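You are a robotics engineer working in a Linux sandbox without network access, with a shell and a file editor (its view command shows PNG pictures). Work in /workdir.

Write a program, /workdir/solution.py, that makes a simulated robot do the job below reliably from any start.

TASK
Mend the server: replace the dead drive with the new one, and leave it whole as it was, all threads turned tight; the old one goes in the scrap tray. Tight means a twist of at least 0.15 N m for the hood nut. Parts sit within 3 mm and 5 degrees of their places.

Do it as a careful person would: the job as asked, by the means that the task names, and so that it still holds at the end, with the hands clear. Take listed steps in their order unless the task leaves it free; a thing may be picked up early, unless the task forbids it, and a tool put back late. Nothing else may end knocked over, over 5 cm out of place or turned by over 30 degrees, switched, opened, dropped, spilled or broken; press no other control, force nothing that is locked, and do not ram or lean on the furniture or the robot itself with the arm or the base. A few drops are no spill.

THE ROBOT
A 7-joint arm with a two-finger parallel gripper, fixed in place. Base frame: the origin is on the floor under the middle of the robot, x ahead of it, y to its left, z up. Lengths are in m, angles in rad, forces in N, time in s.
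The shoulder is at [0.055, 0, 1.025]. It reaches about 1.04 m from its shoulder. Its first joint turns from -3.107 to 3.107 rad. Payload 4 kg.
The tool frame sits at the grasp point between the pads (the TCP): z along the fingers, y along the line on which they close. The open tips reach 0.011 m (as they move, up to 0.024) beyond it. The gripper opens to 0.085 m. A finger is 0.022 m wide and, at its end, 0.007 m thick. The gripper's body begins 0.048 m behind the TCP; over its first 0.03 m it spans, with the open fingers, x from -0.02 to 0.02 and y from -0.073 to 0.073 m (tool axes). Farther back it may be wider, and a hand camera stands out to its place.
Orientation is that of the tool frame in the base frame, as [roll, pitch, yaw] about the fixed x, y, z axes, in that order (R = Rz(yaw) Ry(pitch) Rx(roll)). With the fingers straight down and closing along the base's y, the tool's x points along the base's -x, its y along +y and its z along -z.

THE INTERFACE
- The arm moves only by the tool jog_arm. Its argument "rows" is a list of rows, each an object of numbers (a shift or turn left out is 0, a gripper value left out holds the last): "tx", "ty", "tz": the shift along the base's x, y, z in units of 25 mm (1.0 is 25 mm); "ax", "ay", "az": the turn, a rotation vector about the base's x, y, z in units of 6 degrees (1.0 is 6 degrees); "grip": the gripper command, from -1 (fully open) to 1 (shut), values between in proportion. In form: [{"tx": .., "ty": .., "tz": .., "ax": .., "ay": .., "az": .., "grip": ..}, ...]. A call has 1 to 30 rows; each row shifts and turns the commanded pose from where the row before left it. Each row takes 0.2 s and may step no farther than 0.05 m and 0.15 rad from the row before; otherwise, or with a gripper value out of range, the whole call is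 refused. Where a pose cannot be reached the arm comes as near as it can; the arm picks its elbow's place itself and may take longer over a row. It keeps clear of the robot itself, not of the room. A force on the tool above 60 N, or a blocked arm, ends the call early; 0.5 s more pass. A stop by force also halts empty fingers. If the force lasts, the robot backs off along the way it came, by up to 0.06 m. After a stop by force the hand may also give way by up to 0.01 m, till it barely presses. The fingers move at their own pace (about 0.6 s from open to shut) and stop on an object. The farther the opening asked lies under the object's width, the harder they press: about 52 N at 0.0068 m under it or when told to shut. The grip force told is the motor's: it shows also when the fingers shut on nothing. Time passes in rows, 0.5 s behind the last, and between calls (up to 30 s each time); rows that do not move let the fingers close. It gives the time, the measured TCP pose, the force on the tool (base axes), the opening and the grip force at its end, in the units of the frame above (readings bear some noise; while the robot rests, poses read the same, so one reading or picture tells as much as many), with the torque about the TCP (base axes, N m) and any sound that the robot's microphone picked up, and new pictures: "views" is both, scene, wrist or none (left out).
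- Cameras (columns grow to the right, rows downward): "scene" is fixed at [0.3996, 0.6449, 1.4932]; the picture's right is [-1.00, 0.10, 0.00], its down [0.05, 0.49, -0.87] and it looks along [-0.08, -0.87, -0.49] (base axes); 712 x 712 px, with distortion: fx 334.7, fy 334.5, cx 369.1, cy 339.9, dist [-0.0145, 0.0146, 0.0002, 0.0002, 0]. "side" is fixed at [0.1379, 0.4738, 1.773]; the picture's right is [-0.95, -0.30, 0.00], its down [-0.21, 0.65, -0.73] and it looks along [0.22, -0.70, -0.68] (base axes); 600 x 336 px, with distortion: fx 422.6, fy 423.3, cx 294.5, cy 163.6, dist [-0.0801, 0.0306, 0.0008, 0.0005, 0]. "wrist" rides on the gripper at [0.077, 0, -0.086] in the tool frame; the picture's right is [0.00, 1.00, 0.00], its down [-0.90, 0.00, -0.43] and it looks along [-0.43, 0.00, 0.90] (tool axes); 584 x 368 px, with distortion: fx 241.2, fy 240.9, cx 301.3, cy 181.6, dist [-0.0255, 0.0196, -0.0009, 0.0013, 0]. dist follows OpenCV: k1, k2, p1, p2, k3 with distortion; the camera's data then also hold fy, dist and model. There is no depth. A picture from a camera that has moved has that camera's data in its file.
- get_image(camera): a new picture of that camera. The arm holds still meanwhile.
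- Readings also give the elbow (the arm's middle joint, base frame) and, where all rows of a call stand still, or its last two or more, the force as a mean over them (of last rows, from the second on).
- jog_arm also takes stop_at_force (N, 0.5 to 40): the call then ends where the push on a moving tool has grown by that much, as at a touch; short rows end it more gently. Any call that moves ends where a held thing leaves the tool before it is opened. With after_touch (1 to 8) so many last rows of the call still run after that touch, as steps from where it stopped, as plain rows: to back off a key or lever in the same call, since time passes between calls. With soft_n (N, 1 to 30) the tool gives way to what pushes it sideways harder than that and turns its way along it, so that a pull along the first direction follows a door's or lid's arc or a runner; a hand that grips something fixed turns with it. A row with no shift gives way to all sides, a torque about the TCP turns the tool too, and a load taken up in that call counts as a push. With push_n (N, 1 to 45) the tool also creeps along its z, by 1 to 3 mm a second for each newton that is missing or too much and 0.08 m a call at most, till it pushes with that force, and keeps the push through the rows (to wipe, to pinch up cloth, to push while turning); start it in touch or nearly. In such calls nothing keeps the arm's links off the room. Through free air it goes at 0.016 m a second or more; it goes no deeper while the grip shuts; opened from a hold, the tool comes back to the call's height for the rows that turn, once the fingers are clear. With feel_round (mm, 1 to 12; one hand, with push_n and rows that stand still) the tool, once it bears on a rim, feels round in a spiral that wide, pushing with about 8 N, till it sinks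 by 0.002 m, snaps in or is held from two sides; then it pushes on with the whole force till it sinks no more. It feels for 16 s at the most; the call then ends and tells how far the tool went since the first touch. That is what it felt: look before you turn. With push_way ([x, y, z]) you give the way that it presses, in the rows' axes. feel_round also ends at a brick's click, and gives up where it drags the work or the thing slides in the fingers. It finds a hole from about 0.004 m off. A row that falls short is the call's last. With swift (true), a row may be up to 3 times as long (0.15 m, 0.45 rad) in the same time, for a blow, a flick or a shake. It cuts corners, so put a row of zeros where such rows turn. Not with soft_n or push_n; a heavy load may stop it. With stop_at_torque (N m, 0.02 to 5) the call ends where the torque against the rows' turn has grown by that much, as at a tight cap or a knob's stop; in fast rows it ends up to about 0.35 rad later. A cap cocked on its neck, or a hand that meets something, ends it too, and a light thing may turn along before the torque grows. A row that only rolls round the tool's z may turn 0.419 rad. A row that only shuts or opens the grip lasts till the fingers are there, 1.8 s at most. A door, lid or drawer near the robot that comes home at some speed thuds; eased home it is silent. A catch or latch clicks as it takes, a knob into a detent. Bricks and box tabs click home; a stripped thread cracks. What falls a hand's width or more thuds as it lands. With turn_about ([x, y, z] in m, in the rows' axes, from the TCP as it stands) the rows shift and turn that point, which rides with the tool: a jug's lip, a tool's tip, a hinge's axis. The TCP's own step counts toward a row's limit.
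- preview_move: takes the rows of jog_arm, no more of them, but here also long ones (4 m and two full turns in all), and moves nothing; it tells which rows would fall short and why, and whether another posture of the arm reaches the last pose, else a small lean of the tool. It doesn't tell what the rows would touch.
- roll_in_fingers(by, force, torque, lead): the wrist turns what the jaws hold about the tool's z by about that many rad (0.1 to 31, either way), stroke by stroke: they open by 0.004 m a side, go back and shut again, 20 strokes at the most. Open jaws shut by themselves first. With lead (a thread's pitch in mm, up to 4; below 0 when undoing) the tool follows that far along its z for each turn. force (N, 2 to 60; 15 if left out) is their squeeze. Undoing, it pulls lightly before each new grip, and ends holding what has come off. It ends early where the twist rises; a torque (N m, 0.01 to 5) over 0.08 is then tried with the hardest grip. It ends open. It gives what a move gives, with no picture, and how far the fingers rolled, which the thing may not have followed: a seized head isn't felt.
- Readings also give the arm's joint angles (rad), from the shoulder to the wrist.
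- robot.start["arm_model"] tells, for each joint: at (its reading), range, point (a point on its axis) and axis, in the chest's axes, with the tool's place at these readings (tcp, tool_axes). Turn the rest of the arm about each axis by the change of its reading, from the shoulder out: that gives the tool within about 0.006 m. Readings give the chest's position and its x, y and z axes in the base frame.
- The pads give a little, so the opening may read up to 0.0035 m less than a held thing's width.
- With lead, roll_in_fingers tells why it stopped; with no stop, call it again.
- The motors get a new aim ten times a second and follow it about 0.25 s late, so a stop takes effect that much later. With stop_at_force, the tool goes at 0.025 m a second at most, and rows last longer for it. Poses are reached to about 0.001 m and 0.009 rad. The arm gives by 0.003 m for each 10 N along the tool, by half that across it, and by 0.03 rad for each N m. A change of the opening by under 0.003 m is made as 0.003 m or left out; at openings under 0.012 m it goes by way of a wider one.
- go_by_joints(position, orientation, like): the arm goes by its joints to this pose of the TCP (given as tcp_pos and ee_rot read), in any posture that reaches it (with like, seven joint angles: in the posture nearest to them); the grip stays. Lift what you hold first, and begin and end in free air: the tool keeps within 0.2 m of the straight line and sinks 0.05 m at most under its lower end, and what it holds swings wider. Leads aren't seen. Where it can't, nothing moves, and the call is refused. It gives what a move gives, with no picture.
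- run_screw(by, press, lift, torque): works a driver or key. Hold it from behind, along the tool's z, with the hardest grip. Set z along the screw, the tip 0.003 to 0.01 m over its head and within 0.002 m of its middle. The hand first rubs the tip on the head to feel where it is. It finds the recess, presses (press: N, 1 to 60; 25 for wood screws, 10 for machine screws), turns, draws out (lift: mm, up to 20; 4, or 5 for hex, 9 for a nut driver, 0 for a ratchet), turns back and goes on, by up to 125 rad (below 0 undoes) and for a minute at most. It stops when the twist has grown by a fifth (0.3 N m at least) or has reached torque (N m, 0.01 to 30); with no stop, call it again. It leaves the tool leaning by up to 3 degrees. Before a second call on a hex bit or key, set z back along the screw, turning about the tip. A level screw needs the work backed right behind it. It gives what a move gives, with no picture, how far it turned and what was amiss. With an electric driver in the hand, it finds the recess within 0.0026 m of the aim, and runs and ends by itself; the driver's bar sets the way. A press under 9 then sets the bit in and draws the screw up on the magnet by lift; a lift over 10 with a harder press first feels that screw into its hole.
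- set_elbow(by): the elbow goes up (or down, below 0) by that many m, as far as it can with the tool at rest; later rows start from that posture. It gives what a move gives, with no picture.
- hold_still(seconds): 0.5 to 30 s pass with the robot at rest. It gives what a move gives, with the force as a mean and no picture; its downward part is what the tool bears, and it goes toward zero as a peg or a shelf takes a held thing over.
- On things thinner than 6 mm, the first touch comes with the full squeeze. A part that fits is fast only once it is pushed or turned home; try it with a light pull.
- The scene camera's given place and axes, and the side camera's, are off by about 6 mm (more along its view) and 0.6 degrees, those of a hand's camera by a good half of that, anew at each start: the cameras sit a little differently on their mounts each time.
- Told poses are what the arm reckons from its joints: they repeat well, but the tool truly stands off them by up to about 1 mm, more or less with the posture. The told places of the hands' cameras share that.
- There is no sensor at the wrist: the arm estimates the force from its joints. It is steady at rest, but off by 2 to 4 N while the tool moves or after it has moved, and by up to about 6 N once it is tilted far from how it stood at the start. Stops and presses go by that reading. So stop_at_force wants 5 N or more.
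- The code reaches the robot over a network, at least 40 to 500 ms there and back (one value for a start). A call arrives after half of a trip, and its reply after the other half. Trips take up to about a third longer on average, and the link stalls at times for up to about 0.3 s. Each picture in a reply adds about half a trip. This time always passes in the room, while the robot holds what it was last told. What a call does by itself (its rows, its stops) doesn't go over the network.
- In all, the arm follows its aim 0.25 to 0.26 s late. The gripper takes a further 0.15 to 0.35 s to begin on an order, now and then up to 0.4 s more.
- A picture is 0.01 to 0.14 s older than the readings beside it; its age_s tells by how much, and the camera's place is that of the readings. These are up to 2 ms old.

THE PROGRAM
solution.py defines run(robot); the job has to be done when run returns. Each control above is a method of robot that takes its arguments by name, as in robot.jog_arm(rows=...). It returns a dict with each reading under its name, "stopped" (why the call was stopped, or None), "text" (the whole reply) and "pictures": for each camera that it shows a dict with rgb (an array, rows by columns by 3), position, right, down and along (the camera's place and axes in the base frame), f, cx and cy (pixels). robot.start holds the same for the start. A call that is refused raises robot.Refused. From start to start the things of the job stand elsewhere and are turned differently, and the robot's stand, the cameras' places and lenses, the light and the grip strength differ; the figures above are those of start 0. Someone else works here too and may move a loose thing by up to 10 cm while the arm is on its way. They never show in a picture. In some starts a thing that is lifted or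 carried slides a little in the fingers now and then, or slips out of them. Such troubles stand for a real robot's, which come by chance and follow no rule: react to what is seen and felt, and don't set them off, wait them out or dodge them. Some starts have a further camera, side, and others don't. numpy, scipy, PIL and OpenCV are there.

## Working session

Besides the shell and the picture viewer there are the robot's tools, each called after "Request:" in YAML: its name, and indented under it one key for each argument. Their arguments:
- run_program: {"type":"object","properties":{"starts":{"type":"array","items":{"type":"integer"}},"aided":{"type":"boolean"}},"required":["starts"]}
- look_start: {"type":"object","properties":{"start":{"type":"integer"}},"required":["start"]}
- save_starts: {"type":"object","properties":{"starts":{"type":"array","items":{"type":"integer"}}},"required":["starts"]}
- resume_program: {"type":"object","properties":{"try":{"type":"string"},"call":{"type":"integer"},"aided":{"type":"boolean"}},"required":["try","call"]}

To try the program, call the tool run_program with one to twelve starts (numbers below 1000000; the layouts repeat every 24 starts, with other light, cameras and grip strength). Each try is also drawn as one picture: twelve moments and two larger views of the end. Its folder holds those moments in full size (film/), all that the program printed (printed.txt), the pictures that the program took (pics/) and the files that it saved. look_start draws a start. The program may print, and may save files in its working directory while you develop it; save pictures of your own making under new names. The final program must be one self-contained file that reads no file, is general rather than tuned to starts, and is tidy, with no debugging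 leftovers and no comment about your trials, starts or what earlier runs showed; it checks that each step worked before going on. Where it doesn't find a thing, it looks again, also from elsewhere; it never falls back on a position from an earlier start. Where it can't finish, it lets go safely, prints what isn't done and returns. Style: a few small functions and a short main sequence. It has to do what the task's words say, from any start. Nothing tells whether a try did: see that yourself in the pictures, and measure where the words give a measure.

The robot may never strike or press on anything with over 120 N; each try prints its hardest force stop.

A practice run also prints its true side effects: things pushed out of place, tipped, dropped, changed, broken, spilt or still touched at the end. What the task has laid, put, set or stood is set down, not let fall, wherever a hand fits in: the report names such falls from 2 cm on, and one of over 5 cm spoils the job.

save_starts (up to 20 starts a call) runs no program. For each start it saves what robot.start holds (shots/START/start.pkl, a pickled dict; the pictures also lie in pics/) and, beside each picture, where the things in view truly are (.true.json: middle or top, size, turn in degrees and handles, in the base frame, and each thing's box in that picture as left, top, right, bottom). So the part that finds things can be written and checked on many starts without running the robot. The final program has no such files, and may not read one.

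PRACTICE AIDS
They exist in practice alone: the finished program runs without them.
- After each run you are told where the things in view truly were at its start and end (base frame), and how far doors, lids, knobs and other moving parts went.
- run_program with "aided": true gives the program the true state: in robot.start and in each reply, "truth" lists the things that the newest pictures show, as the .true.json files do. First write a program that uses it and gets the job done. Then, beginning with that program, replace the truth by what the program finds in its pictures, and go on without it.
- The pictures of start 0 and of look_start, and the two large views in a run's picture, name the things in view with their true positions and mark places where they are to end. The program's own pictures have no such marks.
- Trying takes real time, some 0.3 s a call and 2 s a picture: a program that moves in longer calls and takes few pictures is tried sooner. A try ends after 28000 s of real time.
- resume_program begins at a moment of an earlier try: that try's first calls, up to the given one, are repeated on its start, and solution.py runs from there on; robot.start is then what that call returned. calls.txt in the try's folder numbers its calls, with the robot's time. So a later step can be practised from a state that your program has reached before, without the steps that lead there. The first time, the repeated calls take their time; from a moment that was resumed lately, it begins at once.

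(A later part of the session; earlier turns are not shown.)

View /workdir/pics/a.jpg

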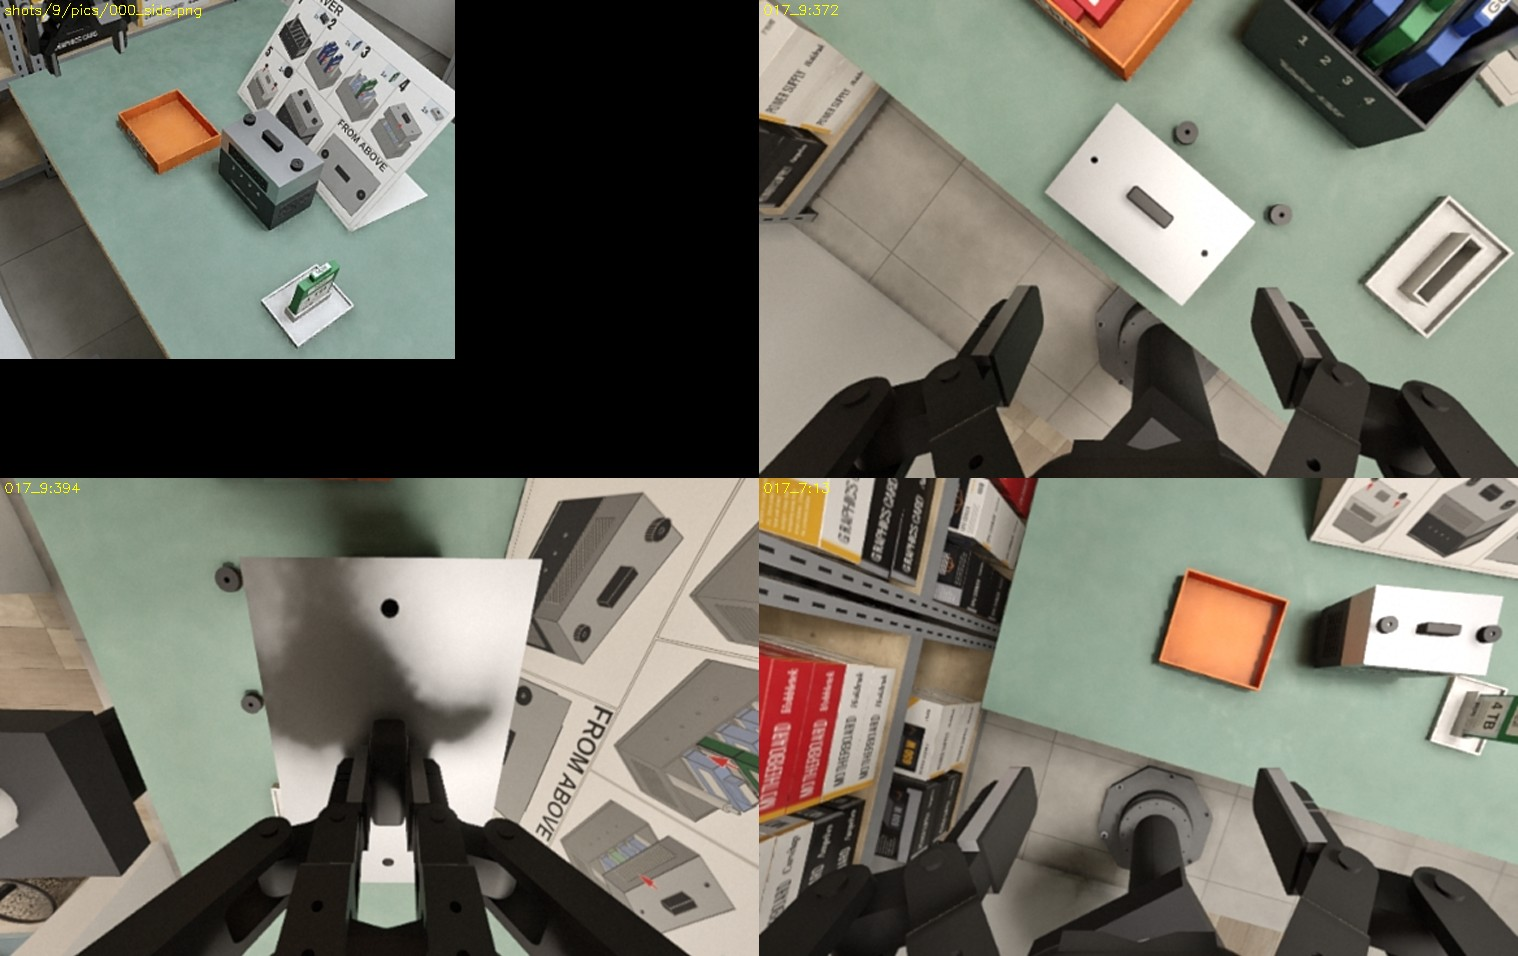

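```bash
cd /workdir && wc -l dev/*.py dev/*.sh && cat dev/build.sh dev/head.py dev/geo.py dev/view.py
```

```text
  192 dev/arm.py
   26 dev/e1.py
   15 dev/e10.py
   23 dev/e11.py
    8 dev/e12.py
   14 dev/e2.py
   44 dev/e3.py
   14 dev/e4.py
   38 dev/e5.py
   30 dev/e6.py
   36 dev/e7.py
   36 dev/e8.py
   23 dev/e9.py
    9 dev/ed.py
   81 dev/geo.py
    1 dev/head.py
  548 dev/job.py
   53 dev/lib0.py
   16 dev/m.py
   18 dev/p.py
  128 dev/parts.py
   23 dev/slides.py
   19 dev/t1.py
   12 dev/t10.py
   15 dev/t11.py
    9 dev/t12.py
   18 dev/t13.py
    9 dev/t14.py
   24 dev/t2.py
   27 dev/t3.py
    7 dev/t4.py
   18 dev/t5.py
   18 dev/t6.py
   25 dev/t7.py
   28 dev/t8.py
   11 dev/t9.py
   62 dev/util.py
  177 dev/view.py
  156 dev/wrap.py
    7 dev/build.sh
    4 dev/l.sh
 2022 total
#!/bin/bash
# build.sh [final | dev [extra files...]]
cd /workdir/dev
mode=$1; shift
cat head.py geo.py view.py parts.py arm.py job.py > /workdir/solution.py
if [ "$mode" != final ]; then cat wrap.py "$@" >> /workdir/solution.py; fi
python3 -m py_compile /workdir/solution.py && wc -l /workdir/solution.py
"""Mend the server: nuts off, hood off, dead drive to the scrap tray, new drive in, hood on, nuts tight."""
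from itertools import chain

import cv2
import numpy as np
from scipy import ndimage
from scipy.optimize import minimize
from scipy.spatial.transform import Rotation

# ---------------------------------------------------------------- geometry


def frame(xyz=(0, 0, 0), turn=(0, 0, 0)):
    """A 4x4 pose from a place and a rotation vector."""
    pose = np.eye(4)
    pose[:3, :3] = Rotation.from_rotvec(turn).as_matrix()
    pose[:3, 3] = xyz
    return pose


def level(xyz, yaw):
    return frame(xyz, (0, 0, yaw))


def shifted(pose, x=0.0, y=0.0, z=0.0):
    """The pose moved along the base's axes."""
    return frame((x, y, z)) @ pose


def apply(pose, points):
    return np.asarray(points, float) @ pose[:3, :3].T + pose[:3, 3]


def yaw_of(pose):
    return np.arctan2(pose[1, 0], pose[0, 0])


def turn_of(matrix):
    return Rotation.from_matrix(matrix[:3, :3]).as_rotvec()


def tilt_of(pose):
    return np.arccos(np.clip(pose[2, 2], -1, 1))


def wrap(angle, period=2 * np.pi):
    return (angle + period / 2) % period - period / 2


def apart(a, b):
    """The level distance between two poses."""
    return np.linalg.norm(a[:2, 3] - b[:2, 3])


def box(half_x, half_y, low, high):
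    return np.array([(x, y, z) for x in (-half_x, half_x) for y in (-half_y, half_y) for z in (low, high)])


def edge(a, b, step=0.003):
    """Points along a straight edge, each with the edge's direction."""
    a, b = np.array(a, float), np.array(b, float)
    length = np.linalg.norm(b - a)
    count = max(3, int(length / step))
    shares = np.linspace(0.1, 0.9, count)[:, None]
    return np.hstack([a + shares * (b - a), np.tile((b - a) / length, (count, 1))])


def rectangle(half_x, half_y, z, x=0.0, step=0.003):
    corners = [(x + i * half_x, j * half_y, z) for i, j in ((-1, -1), (1, -1), (1, 1), (-1, 1))]
    return np.vstack([edge(corners[i - 1], corners[i], step) for i in range(4)])


def circle(radius, z, x=0.0, count=32):
    angles = np.linspace(0, 2 * np.pi, count, endpoint=False)
    cos, sin = np.cos(angles), np.sin(angles)
    return np.column_stack([x + radius * cos, radius * sin, np.full(count, z), -sin, cos, 0 * cos])


def tip_reach(gap):
    """How far the finger tips stand beyond the TCP at this opening."""
    return 0.024 - 0.057 * (1 - np.sqrt(1 - (gap / 0.114 - 0.1) ** 2))


# ---------------------------------------------------------------- pictures


class View:
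    """One picture with its camera. `mount` corrects the camera's told pose, in the camera's axes."""

    def __init__(self, picture, mount=np.eye(4), tool=None, gap=None, held=()):
        self.rgb = picture["rgb"].astype(np.float32)
        self.told = np.eye(4)
        self.told[:3] = np.column_stack([picture[key] for key in ("right", "down", "along", "position")])
        self.mount, self.tool = mount, tool
        self.lens = np.array([[picture["f"], 0, picture["cx"]],
                              [0, picture.get("fy", picture["f"]), picture["cy"]], [0, 0, 1]])
        self.dist = np.array(picture.get("dist", np.zeros(5)), float)
        self.smooth = cv2.GaussianBlur(self.rgb, (0, 0), 0.8)
        log = np.log(self.smooth + 8)
        self.tint = np.dstack([log[..., 1] - log[..., 0], log[..., 1] - log[..., 2]])
        self.clear = np.ones(self.rgb.shape[:2], np.uint8)
        if tool is not None:
            for part in hand_parts(gap) + list(held):
                cv2.fillConvexPoly(self.clear, self.outline(apply(tool, part)).round().astype(np.int32), 0)

    @property
    def camera(self):
        return self.told @ self.mount

    def project(self, points, mount=None):
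        camera = self.camera if mount is None else self.told @ mount
        local = (np.asarray(points) - camera[:3, 3]) @ camera[:3, :3]
        x, y = np.clip(local[..., :2] / np.maximum(local[..., 2:], 1e-3), -3, 3).T
        k1, k2, p1, p2 = self.dist[:4]
        square = np.minimum(x * x + y * y, 3.0)
        scale = 1 + k1 * square + k2 * square ** 2
        u = x * scale + 2 * p1 * x * y + p2 * (square + 2 * x * x)
        v = y * scale + 2 * p2 * x * y + p1 * (square + 2 * y * y)
        return np.stack([u.T, v.T], -1) * self.lens[[0, 1], [0, 1]] + self.lens[:2, 2]

    def outline(self, points):
        return cv2.convexHull(self.project(points).astype(np.float32))[:, 0]

    def on_plane(self, pixels, z):
        """Where the pixels' rays meet the level plane at height z."""
        flat = cv2.undistortPoints(np.asarray(pixels, float).reshape(-1, 1, 2), self.lens, self.dist)[:, 0]
        rays = np.column_stack([flat, np.ones(len(flat))]) @ self.camera[:3, :3].T
        eye = self.camera[:3, 3]
        return eye + rays * ((z - eye[2]) / np.minimum(rays[:, 2:], -1e-3))

    def sample(self, image, pixels, order=cv2.INTER_LINEAR):
        """The image's values at an array of pixels; zero outside the picture."""
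        grid = pixels.reshape(-1, pixels.shape[-2], 2).astype(np.float32)
        values = cv2.remap(image, grid, None, order, borderMode=cv2.BORDER_CONSTANT)
        return values.reshape(pixels.shape[:-1] + image.shape[2:])

    def sees(self, pixels):
        return self.sample(self.clear, pixels, cv2.INTER_NEAREST) > 0


def hand_parts(gap):
    """Convex pieces of the gripper, in the tool frame."""
    tip, parts = tip_reach(gap), [box(0.017, 0.04, -0.06, -0.047)]
    for side in (-1, 1):
        pad = box(0.0125, 0.006, tip - 0.04, tip + 0.001) + (0, side * (gap / 2 + 0.005), 0)
        joint = box(0.015, 0.016, tip - 0.05, tip - 0.037) + (0, side * (gap / 2 + 0.015), 0)
        knuckle = box(0.015, 0.03, -0.08, -0.06) + (0, side * (0.035 + gap / 8), 0)
        parts += [pad, np.vstack([joint, knuckle])]
    return parts


def find_edges(view, model, pose, reach):
    """For the model's points: the picture's edge within `reach` pixels, its normal, and its weight."""
    points = apply(pose, model[:, :3])
    pixels = view.project(points)
    along = view.project(points + 1e-4 * model[:, 3:] @ pose[:3, :3].T) - pixels
    normal = along[:, ::-1] * (1, -1) / (np.linalg.norm(along, axis=1, keepdims=True) + 1e-12)
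    steps = np.arange(-reach - 1, reach + 1.01, 0.5)
    line = pixels[:, None] + steps[:, None] * normal[:, None]
    colours = view.sample(view.smooth, line, cv2.INTER_CUBIC)
    slope = np.linalg.norm(colours[:, 2:] - colours[:, :-2], axis=2)
    before, here, after = slope[:, :-2], slope[:, 1:-1], slope[:, 2:]
    peaks = (here >= before) & (here > after) & (here > 4)
    merit = peaks * np.sqrt(here) * np.exp(-(steps[2:-2] / reach) ** 2)
    at = np.arange(len(model)), merit.argmax(axis=1)
    offset = steps[2:-2][at[1]] + 0.25 * (before - after)[at] / np.minimum((before - 2 * here + after)[at], -1e-6)
    visible = view.sees(line[:, [0, len(steps) // 2, -1]]).all(axis=1)
    weight = visible * peaks[at] * np.minimum(here[at] / 15, 1)
    return pixels + (offset * peaks[at])[:, None] * normal, normal, weight, visible


def fit_edges(views, model, pose, spread, reaches=(8, 5, 3, 2, 2), mount_spread=None):
    """Lay the model's edges on those in the pictures.

    `spread` tells how far the pose may give, as three shifts and three turns in its own axes. With
    `mount_spread` the camera's mount is fitted too. Gives the pose and the share of edges that agree.
    """
    start, mount = pose, views[0].mount
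    scale = np.concatenate([spread, np.zeros(6) if mount_spread is None else mount_spread])
    free, values = np.flatnonzero(scale), np.zeros(12)

    def poses(values):
        change = values * scale
        return start @ frame(change[:3], change[3:6]), mount @ frame(change[6:9], change[9:])

    def misses(values):
        pose, mount = poses(values)
        points = apply(pose, model[:, :3])
        return np.concatenate([((view.project(points, mount) - target) * normal).sum(axis=1)
                               for view, (target, normal, _, _) in zip(views, found)])

    for reach in reaches:
        found = [find_edges(view, model, pose, reach) for view in views]
        strength = np.concatenate([each[2] for each in found])
        miss = misses(values)
        slopes = np.column_stack([(misses(values + 0.01 * np.eye(12)[i]) - miss) / 0.01 for i in free])
        step = np.zeros(len(free))
        for width in (1.0, 0.6, 0.4, 0.3, 0.25, 0.25):
            weight = strength / (1 + ((miss + slopes @ step) / (width * reach)) ** 2) ** 2
            step = -np.linalg.solve(slopes.T @ (weight[:, None] * slopes) + np.eye(len(free)),
                                    slopes.T @ (weight * miss) + values[free])
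        values[free] += step
        pose, fitted = poses(values)
        for view in views:
            view.mount = fitted
    visible = np.concatenate([each[3] for each in found])
    agreeing = (np.abs(misses(values)) < 1.0) & (strength > 0)
    ways = np.tile(np.abs(model[:, 3:]).argmax(axis=1), len(views))
    shares = [agreeing[ways == way].sum() / max(visible[ways == way].sum(), 0.3 * (ways == way).sum())
              for way in set(ways)]
    return pose, min(shares)


def blobs(mask, least=12):
    """The pixels of each patch of a mask, largest first."""
    labels, _ = ndimage.label(mask)
    patches = [np.argwhere(labels[part] == i + 1)[:, ::-1] + (part[1].start, part[0].start)
               for i, part in enumerate(ndimage.find_objects(labels))]
    return sorted((patch for patch in patches if len(patch) >= least), key=len, reverse=True)


def closed(mask, size):
    return cv2.morphologyEx(mask.astype(np.uint8), cv2.MORPH_CLOSE, np.ones((size, size), np.uint8)) > 0


def dark_patches(view, z, width):
    """Patches darker than their surroundings, up to `width` wide at height z."""
    size = int(width * view.lens[0, 0] / (view.camera[2, 3] - z)) | 1
    grey = view.smooth.mean(axis=2)
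    around = cv2.morphologyEx(grey, cv2.MORPH_CLOSE, cv2.getStructuringElement(cv2.MORPH_ELLIPSE, (size, size)))
    return [patch for share in (0.55, 0.75) for patch in blobs((grey < share * around) & (view.clear > 0))]


def footprint(view, patch, z):
    """The pose, length and width of the rectangle round a patch that lies at height z."""
    middle, (a, b), degrees = cv2.minAreaRect(view.on_plane(patch, z)[:, :2].astype(np.float32))
    return level((*middle, z), np.radians(degrees + 90 * (b > a))), max(a, b), min(a, b)


def match_outline(view, patch, corners, rest):
    """Shift and turn a convex body, from its pose `rest` at the origin, till it covers a patch best."""
    def filled(hull):
        return cv2.fillConvexPoly(np.zeros_like(view.clear), np.int32(hull * 16), 1, shift=4) & view.clear

    def posed(values):
        return level((*(place[:2] + values[:2] / 10), 0), values[2]) @ shifted(rest, -middle[0], -middle[1])

    def mismatch(values):
        drawn = filled(view.outline(apply(posed(values), corners)))
        return -cv2.countNonZero(drawn & seen) / max(cv2.countNonZero(drawn | seen), 1)

    seen = filled(cv2.convexHull(patch.astype(np.float32)))
    middle = apply(rest, corners).mean(axis=0)
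    place = view.on_plane([patch.mean(axis=0)], middle[2])[0]
    starts = [np.array([0, 0, yaw]) for yaw in np.arange(6) * np.pi / 3]
    fit = min((minimize(mismatch, start, method="Nelder-Mead",
                        options={"initial_simplex": np.vstack([start, start + np.diag([0.1, 0.1, 0.4])]),
                                 "xatol": 0.003, "fatol": 0.003}) for start in starts), key=lambda each: each.fun)
    return posed(fit.x), -fit.fun
```

```bash
cd /workdir && cat dev/parts.py dev/arm.py
```

```text
# ---------------------------------------------------------------- the parts
# Each part's frame lies in the middle of its foot. The server's x runs along the row of bays.

CASE_HEIGHT, HOOD_HEIGHT, HANDLE_HEIGHT, POST_TOP, STUD_TOP = 0.083, 0.049, 0.018, 0.129, 0.142
HOOD_TOP = CASE_HEIGHT + HOOD_HEIGHT
STUDS = (-0.064, 0.064)
BAYS, BAY_FLOOR = (-0.036, -0.012, 0.012, 0.036), 0.012
NUT_WIDTH, NUT_HEIGHT, NUT_PITCH = 0.022, 0.013, 0.8
DRIVE_THICKNESS, DRIVE_WIDTH, DRIVE_BODY, DRIVE_HEIGHT = 0.015, 0.072, 0.1, 0.115
HOLDER_FLOOR, TRAY_FLOOR, TRAY_HEIGHT = 0.004, 0.004, 0.034

HOOD_SHAPE = box(0.081, 0.051, 0, HOOD_HEIGHT)
SERVER_SHAPE = box(0.08, 0.05, 0, HOOD_TOP)
DRIVE_SHAPE = box(0.008, 0.037, 0, DRIVE_HEIGHT)
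DRIVE_HEAD = np.vstack([box(0.0075, 0.036, 0.067, DRIVE_BODY), box(0.006, 0.018, DRIVE_BODY, DRIVE_HEIGHT)])
TRAY_SHAPE = box(0.085, 0.075, 0, TRAY_HEIGHT)
NUT_SHAPE = np.vstack([circle(0.0106, z)[:, :3] for z in (0, NUT_HEIGHT)])

HOOD_EDGES = rectangle(0.08, 0.05, HOOD_HEIGHT)
SERVER_EDGES = rectangle(0.08, 0.05, HOOD_TOP)
CASE_EDGES = np.vstack([rectangle(0.0041, 0.0155, BAY_FLOOR + DRIVE_HEIGHT, x, 0.002) for x in BAYS]
                       + [circle(0.0057, POST_TOP, x, 24) for x in STUDS]
                       + [rectangle(0.0765, 0.0465, CASE_HEIGHT, step=0.005)])
TAB_EDGES = rectangle(0.0041, 0.0155, DRIVE_HEIGHT, step=0.0012)
DRIVE_EDGES = np.vstack([TAB_EDGES] + [edge((-0.007, y, DRIVE_BODY), (0.007, y, DRIVE_BODY), 0.0012)
                                       for y in (-0.0357, 0.0357)])


def face_edges(eye):
    """The foot and the labels' edges on that face of a drive which is turned to `eye`, a point in its frame."""
    x = np.copysign(DRIVE_THICKNESS / 2, eye[0])
    labels = ((0.025, 0.0755, 0.092), (0.027, 0.011, 0.062))
    across = [(0.033, 0.001), (0.033, 0.067)] + [(y, z) for y, low, high in labels for z in (low, high)]
    return np.vstack([edge((x, -y, z), (x, y, z), 0.002) for y, z in across]
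                     + [edge((x, side * y, low), (x, side * y, high), 0.002) for y, low, high in labels for side in (-1, 1)]
                     + [edge((x, -0.0155, DRIVE_HEIGHT), (x, 0.0155, DRIVE_HEIGHT), 0.002) for x in (-0.0041, 0.0041)])


def nut_edges(eye):
    """The outline of a nut as seen from `eye`, a point in its frame."""
    foot, top = circle(0.0104, 0.0004, count=48), circle(0.0104, NUT_HEIGHT - 0.0004, count=48)
    wall_seen = foot[:, :2] @ eye[:2] > 0.0104 ** 2
    return np.vstack([foot[wall_seen], top[~wall_seen]])


def eye_in(view, pose):
    return apply(np.linalg.inv(pose), view.camera[:3, 3])


def is_orange(view):
    return (view.tint[..., 0] < -0.3) & (view.tint[..., 1] > 0.4)


def is_red(view):
    return (view.tint[..., 0] < -0.4) & (view.tint[..., 1] < 0.25) & (view.smooth[..., 0] > 50)


def is_blue(view):
    return (view.tint[..., 1] < -0.3) & (view.smooth[..., 2] > 50)


def is_green(view, bench_tint):
    tint = view.tint - bench_tint
    return (tint[..., 0] > 0.03) & (tint[..., 1] > 0.12)


def is_bench(view, bench_tint):
    return np.linalg.norm(cv2.blur(view.tint, (3, 3)) - bench_tint, axis=2) < 0.08


def tint_round(view, pose, radii):
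    """The commonest tint on rings round a pose."""
    pixels = view.project(apply(pose, np.vstack([circle(radius, 0, count=100)[:, :3] for radius in radii])))
    tints = view.sample(view.tint, pixels)[view.sees(pixels)]
    if not len(tints):
        return np.zeros(2)
    alike = np.linalg.norm(tints[:, None] - tints, axis=2) < 0.04
    return tints[alike[alike.sum(axis=1).argmax()]].mean(axis=0)


def spot_hoods(view, z, z_spread=0.0):
    """Hoods with their foot near height z: a dark handle amid the right outline."""
    for patch in dark_patches(view, z + HOOD_HEIGHT, 0.04):
        handle, length, width = footprint(view, patch, z + HOOD_HEIGHT + 0.7 * HANDLE_HEIGHT)
        if 0.03 < length < 0.065 and 0.008 < width < 0.032:
            guess = level((*handle[:2, 3], z), yaw_of(handle))
            pose, share = fit_edges([view], HOOD_EDGES, guess, (0.01, 0.01, z_spread, 0, 0, 0.2))
            if apart(pose, guess) < 0.012:
                yield pose, share


def spot_cases(view, z):
    """Open cases that stand at height z, by the blue of the good drives."""
    for patch in blobs(closed(is_blue(view), 5), 60)[:3]:
        bar = footprint(view, patch, z + BAY_FLOOR + DRIVE_BODY)[0]
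        guesses = [level((*bar[:2, 3], z), yaw_of(bar) + turn) @ frame((x, 0, 0))
                   for turn in (0, np.pi / 2) for x in np.arange(-0.048, 0.05, 0.006)]
        rough, _ = best(fit_edges([view], CASE_EDGES, guess, (0.01, 0.01, 0, 0, 0, 0.2), reaches=(8, 5, 3, 2))
                        for guess in guesses)
        yield fit_edges([view], CASE_EDGES, rough, (0.005, 0.005, 0, 0, 0, 0.1), reaches=(3, 2, 2))


def spot_standing_drives(view, mask, z):
    for patch in blobs(closed(mask, 5), 40)[:4]:
        pose, overlap = match_outline(view, patch, DRIVE_HEAD, frame((0, 0, z)))
        if overlap > 0.4:
            guesses = [pose @ frame((x, y, 0)) for x in (0, -0.004, 0.004) for y in (0, -0.007, 0.007, -0.014, 0.014)]
            yield best(fit_edges([view], DRIVE_EDGES, guess, (0.005, 0.005, 0, 0, 0, 0.2), (5, 3, 2, 2))
                       for guess in guesses)


def spot_trays(view, z):
    for patch in blobs(closed(is_orange(view), 5), 400)[:3]:
        yield match_outline(view, patch, TRAY_SHAPE, frame((0, 0, z)))


def spot_nuts(view, z):
    for patch in dark_patches(view, z, 0.04):
        middle, length, width = footprint(view, patch, z + NUT_HEIGHT / 2)
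        if 0.016 < width and length < 0.045:
            guess = frame((*middle[:2, 3], z))
            yield fit_edges([view], nut_edges(eye_in(view, guess)), guess, (0.005, 0.005, 0, 0, 0, 0))


def best(fits):
    return max(fits, key=lambda fit: fit[1], default=(None, 0))


# ---------------------------------------------------------------- the arm

OPEN, HALF_OPEN = 0.085, 0.036
DOWN = frame(turn=(np.pi, 0, 0))


class Setback(Exception):
    """A step went wrong; it may be tried again."""


class OutOfReach(Setback):
    """The arm can't get there."""


def hand(xyz, heading=0.0, lean=0.0):
    """A tool pose: fingers down, the camera toward `heading`, the fingers leaning that way by `lean`."""
    return level(xyz, heading) @ frame(turn=(0, -lean, 0)) @ DOWN


def backed(tool, by):
    return tool @ frame((0, 0, -by))


def step_between(a, b):
    """The shift and the turn, in the base's axes, from one pose to another."""
    return np.concatenate([b[:3, 3] - a[:3, 3], turn_of(b[:3, :3] @ a[:3, :3].T)])


def steps_along(poses):
    return [step_between(a, b) for a, b in zip(poses, poses[1:])]


def rows_of(steps):
    units = np.repeat([0.025, np.radians(6)], 3)
    return [dict(zip(("tx", "ty", "tz", "ax", "ay", "az"), (step / units).tolist())) for step in steps]


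class Arm:
    """Moves in whole poses, and keeps track of what the fingers hold."""

    def __init__(self, robot):
        self.robot, self.reading = robot, robot.start
        model = robot.start["arm_model"]
        joints = np.array(model["point"])
        self.shoulder = np.array([*joints[0, :2], joints[1, 2]]) + robot.start["chest position"]
        self.span = np.linalg.norm(np.diff(joints[[1, 3, 5]], axis=0), axis=1).sum() - 0.014
        self.wrist = np.linalg.norm(model["tcp"] - joints[5])
        self.eye = apply(np.linalg.inv(self.tool), robot.start["pictures"]["wrist"]["position"])
        self.mount, self.sounds = np.eye(4), ""
        self.load = self.load_shape = self.load_width = None

    @property
    def tool(self):
        return frame(self.reading["tcp_pos"], Rotation.from_euler("xyz", self.reading["ee_rot"]).as_rotvec())

    @property
    def gap(self):
        return self.reading["finger_gap"]

    def do(self, control, **arguments):
        self.reading = getattr(self.robot, control)(**arguments)
        self.sounds += str(self.reading.get("heard", ""))
        if self.load is not None and self.gap < self.load_width - 0.005:
            self.load = None
            raise Setback("the part slipped out of the fingers")
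        return self.reading

    def look(self, past_load=True):
        held = [apply(self.load, self.load_shape)] if past_load and self.load is not None else []
        picture = self.robot.get_image(camera="wrist")["pictures"]["wrist"]
        return View(picture, self.mount, self.tool, self.gap, held)

    def reaches(self, tool):
        return np.linalg.norm(backed(tool, self.wrist)[:3, 3] - self.shoulder) <= self.span

    def bearing(self, pose):
        x, y = pose[:2, 3] - self.shoulder[:2]
        return np.arctan2(y, x)

    def polar(self, tool, spin_near=0.0):
        """A tool pose as seen from the shoulder: bearing, radius, height, two tilts and the wrist's spin."""
        bearing = self.bearing(tool)
        turned = level((0, 0, 0), -bearing) @ tool @ DOWN
        tilt = np.cross((0, 0, 1), turned[:3, 2]) / np.sinc(tilt_of(turned) / np.pi)
        spin = spin_near + wrap(yaw_of(frame(turn=-tilt) @ turned) - spin_near)
        return np.array([bearing, np.linalg.norm(tool[:2, 3] - self.shoulder[:2]), tool[2, 3], *tilt[:2], spin])

    def unpolar(self, values):
        bearing, radius, z, tilt_x, tilt_y, spin = values
        tilted = level((*self.shoulder[:2], z), bearing) @ frame((radius, 0, 0), (tilt_x, tilt_y, 0))
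        return tilted @ frame(turn=(0, 0, spin)) @ DOWN

    def spin(self, tool):
        return abs(self.polar(tool)[5])

    def in_reach(self, values, change):
        """The pose of these polar values, changed bit by bit till the arm reaches it."""
        for count in range(100):
            tool = self.unpolar(values + count * np.array(change))
            if self.reaches(tool):
                return tool
        raise OutOfReach("a place is too far off")

    def leaned(self, tool):
        return self.in_reach(self.polar(tool), (0, -0.0005, 0, 0, -0.01, 0))

    def jog(self, steps, **options):
        """Run the steps, a row each. Gives why they were stopped, if they were."""
        for first in range(0, len(steps), 30):
            if self.do("jog_arm", rows=rows_of(steps[first:first + 30]), **options)["stopped"]:
                return self.reading["stopped"]
        return None

    def move(self, target, pace=0.005, **options):
        step = step_between(self.tool, target)
        count = int(max(np.linalg.norm(step[:3]) / pace, np.linalg.norm(step[3:]) / 0.06)) + 1
        return self.jog([step / count] * count, **options)

    def glide(self, target, pace=0.005, force=12):
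        """Go straight to the target, feeling for anything in the way."""
        for _ in range(2):
            if not self.move(target, pace, stop_at_force=force):
                return
        raise Setback("something is in the way")

    def touch(self, depth, force=6, pace=0.002):
        """Go down by `depth` at most. Tells whether something was met."""
        return bool(self.move(shifted(self.tool, z=-depth), pace, stop_at_force=force))

    def settle(self, target):
        for _ in range(5):
            miss = step_between(self.tool, target)
            if np.linalg.norm(miss[:3]) < 0.00035 and np.linalg.norm(miss[3:]) < 0.003:
                return
            self.move(target)

    def path(self, corners):
        """Poses from the tool's own through corners that are given as polar values."""
        pace, poses = (0.028 if self.load is None else 0.016), [self.tool]
        for a, b in zip(corners, corners[1:]):
            change = np.abs(b - a)
            length = np.linalg.norm([change[0] * max(a[1], b[1]), change[1], change[2]])
            count = int(np.ceil(max(length, change[[0, 3, 4, 5]].sum() / 3.2) / pace))
            for share in np.arange(1, count + 1) / max(count, 1):
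                poses.append(self.in_reach(a + (b - a) * share ** 2 * (3 - 2 * share), (0, -0.002, 0, 0, 0, 0)))
        return poses

    def passable(self, poses):
        some = [poses[i] for i in np.unique(np.linspace(0, len(poses) - 1, 31).round().astype(int))]
        return len(some) < 2 or "robot's body" not in self.robot.preview_move(rows=rows_of(steps_along(some)))["text"]

    def travel(self, target, height):
        """Go up to `height`, round the shoulder, and down to the target; by a wider way if the robot's mast is near."""
        start, end = self.polar(self.tool, self.reading["joint angles"][6]), self.polar(target)
        floor = np.array([-np.inf, -np.inf, height, -np.inf, -np.inf, -np.inf])
        wide = np.array([end[0], 0.6, height + 0.11, 0, 0, end[5]])
        for by_way_of in ([], [wide]):
            poses = self.path([start, np.maximum(start, floor), *by_way_of, np.maximum(end, floor)])
            if self.passable(poses):
                break
        else:
            raise OutOfReach("the robot's own body is in the way")
        stopped = self.jog(steps_along(poses))
        if stopped:
            raise (OutOfReach if "robot's body" in stopped else Setback)("the arm was stopped on its way")
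        if end[2] < height:
            self.glide(target)

    def open(self, gap):
        self.load = None
        if abs(self.gap - gap) > 0.003:
            self.do("jog_arm", rows=[{"grip": 1 - 2 * gap / OPEN}])

    def grasp(self, pose, shape, width):
        """Shut the fingers on the part at `pose`."""
        self.do("jog_arm", rows=[{"grip": 1.0}])
        self.do("hold_still", seconds=0.5)
        if abs(self.gap - width) > 0.004:
            raise Setback("the fingers missed the part")
        self.load, self.load_shape, self.load_width = np.linalg.inv(self.tool) @ pose, shape, width

    def placing(self, pose):
        """The tool pose that puts the held part at `pose`."""
        return pose @ np.linalg.inv(self.load)

    def depth(self):
        """How far the fingers, or what they hold, reach below the TCP."""
        if self.load is None:
            return 0.024
        return max(0.024, self.tool[2, 3] - apply(self.tool @ self.load, self.load_shape)[:, 2].min())
```

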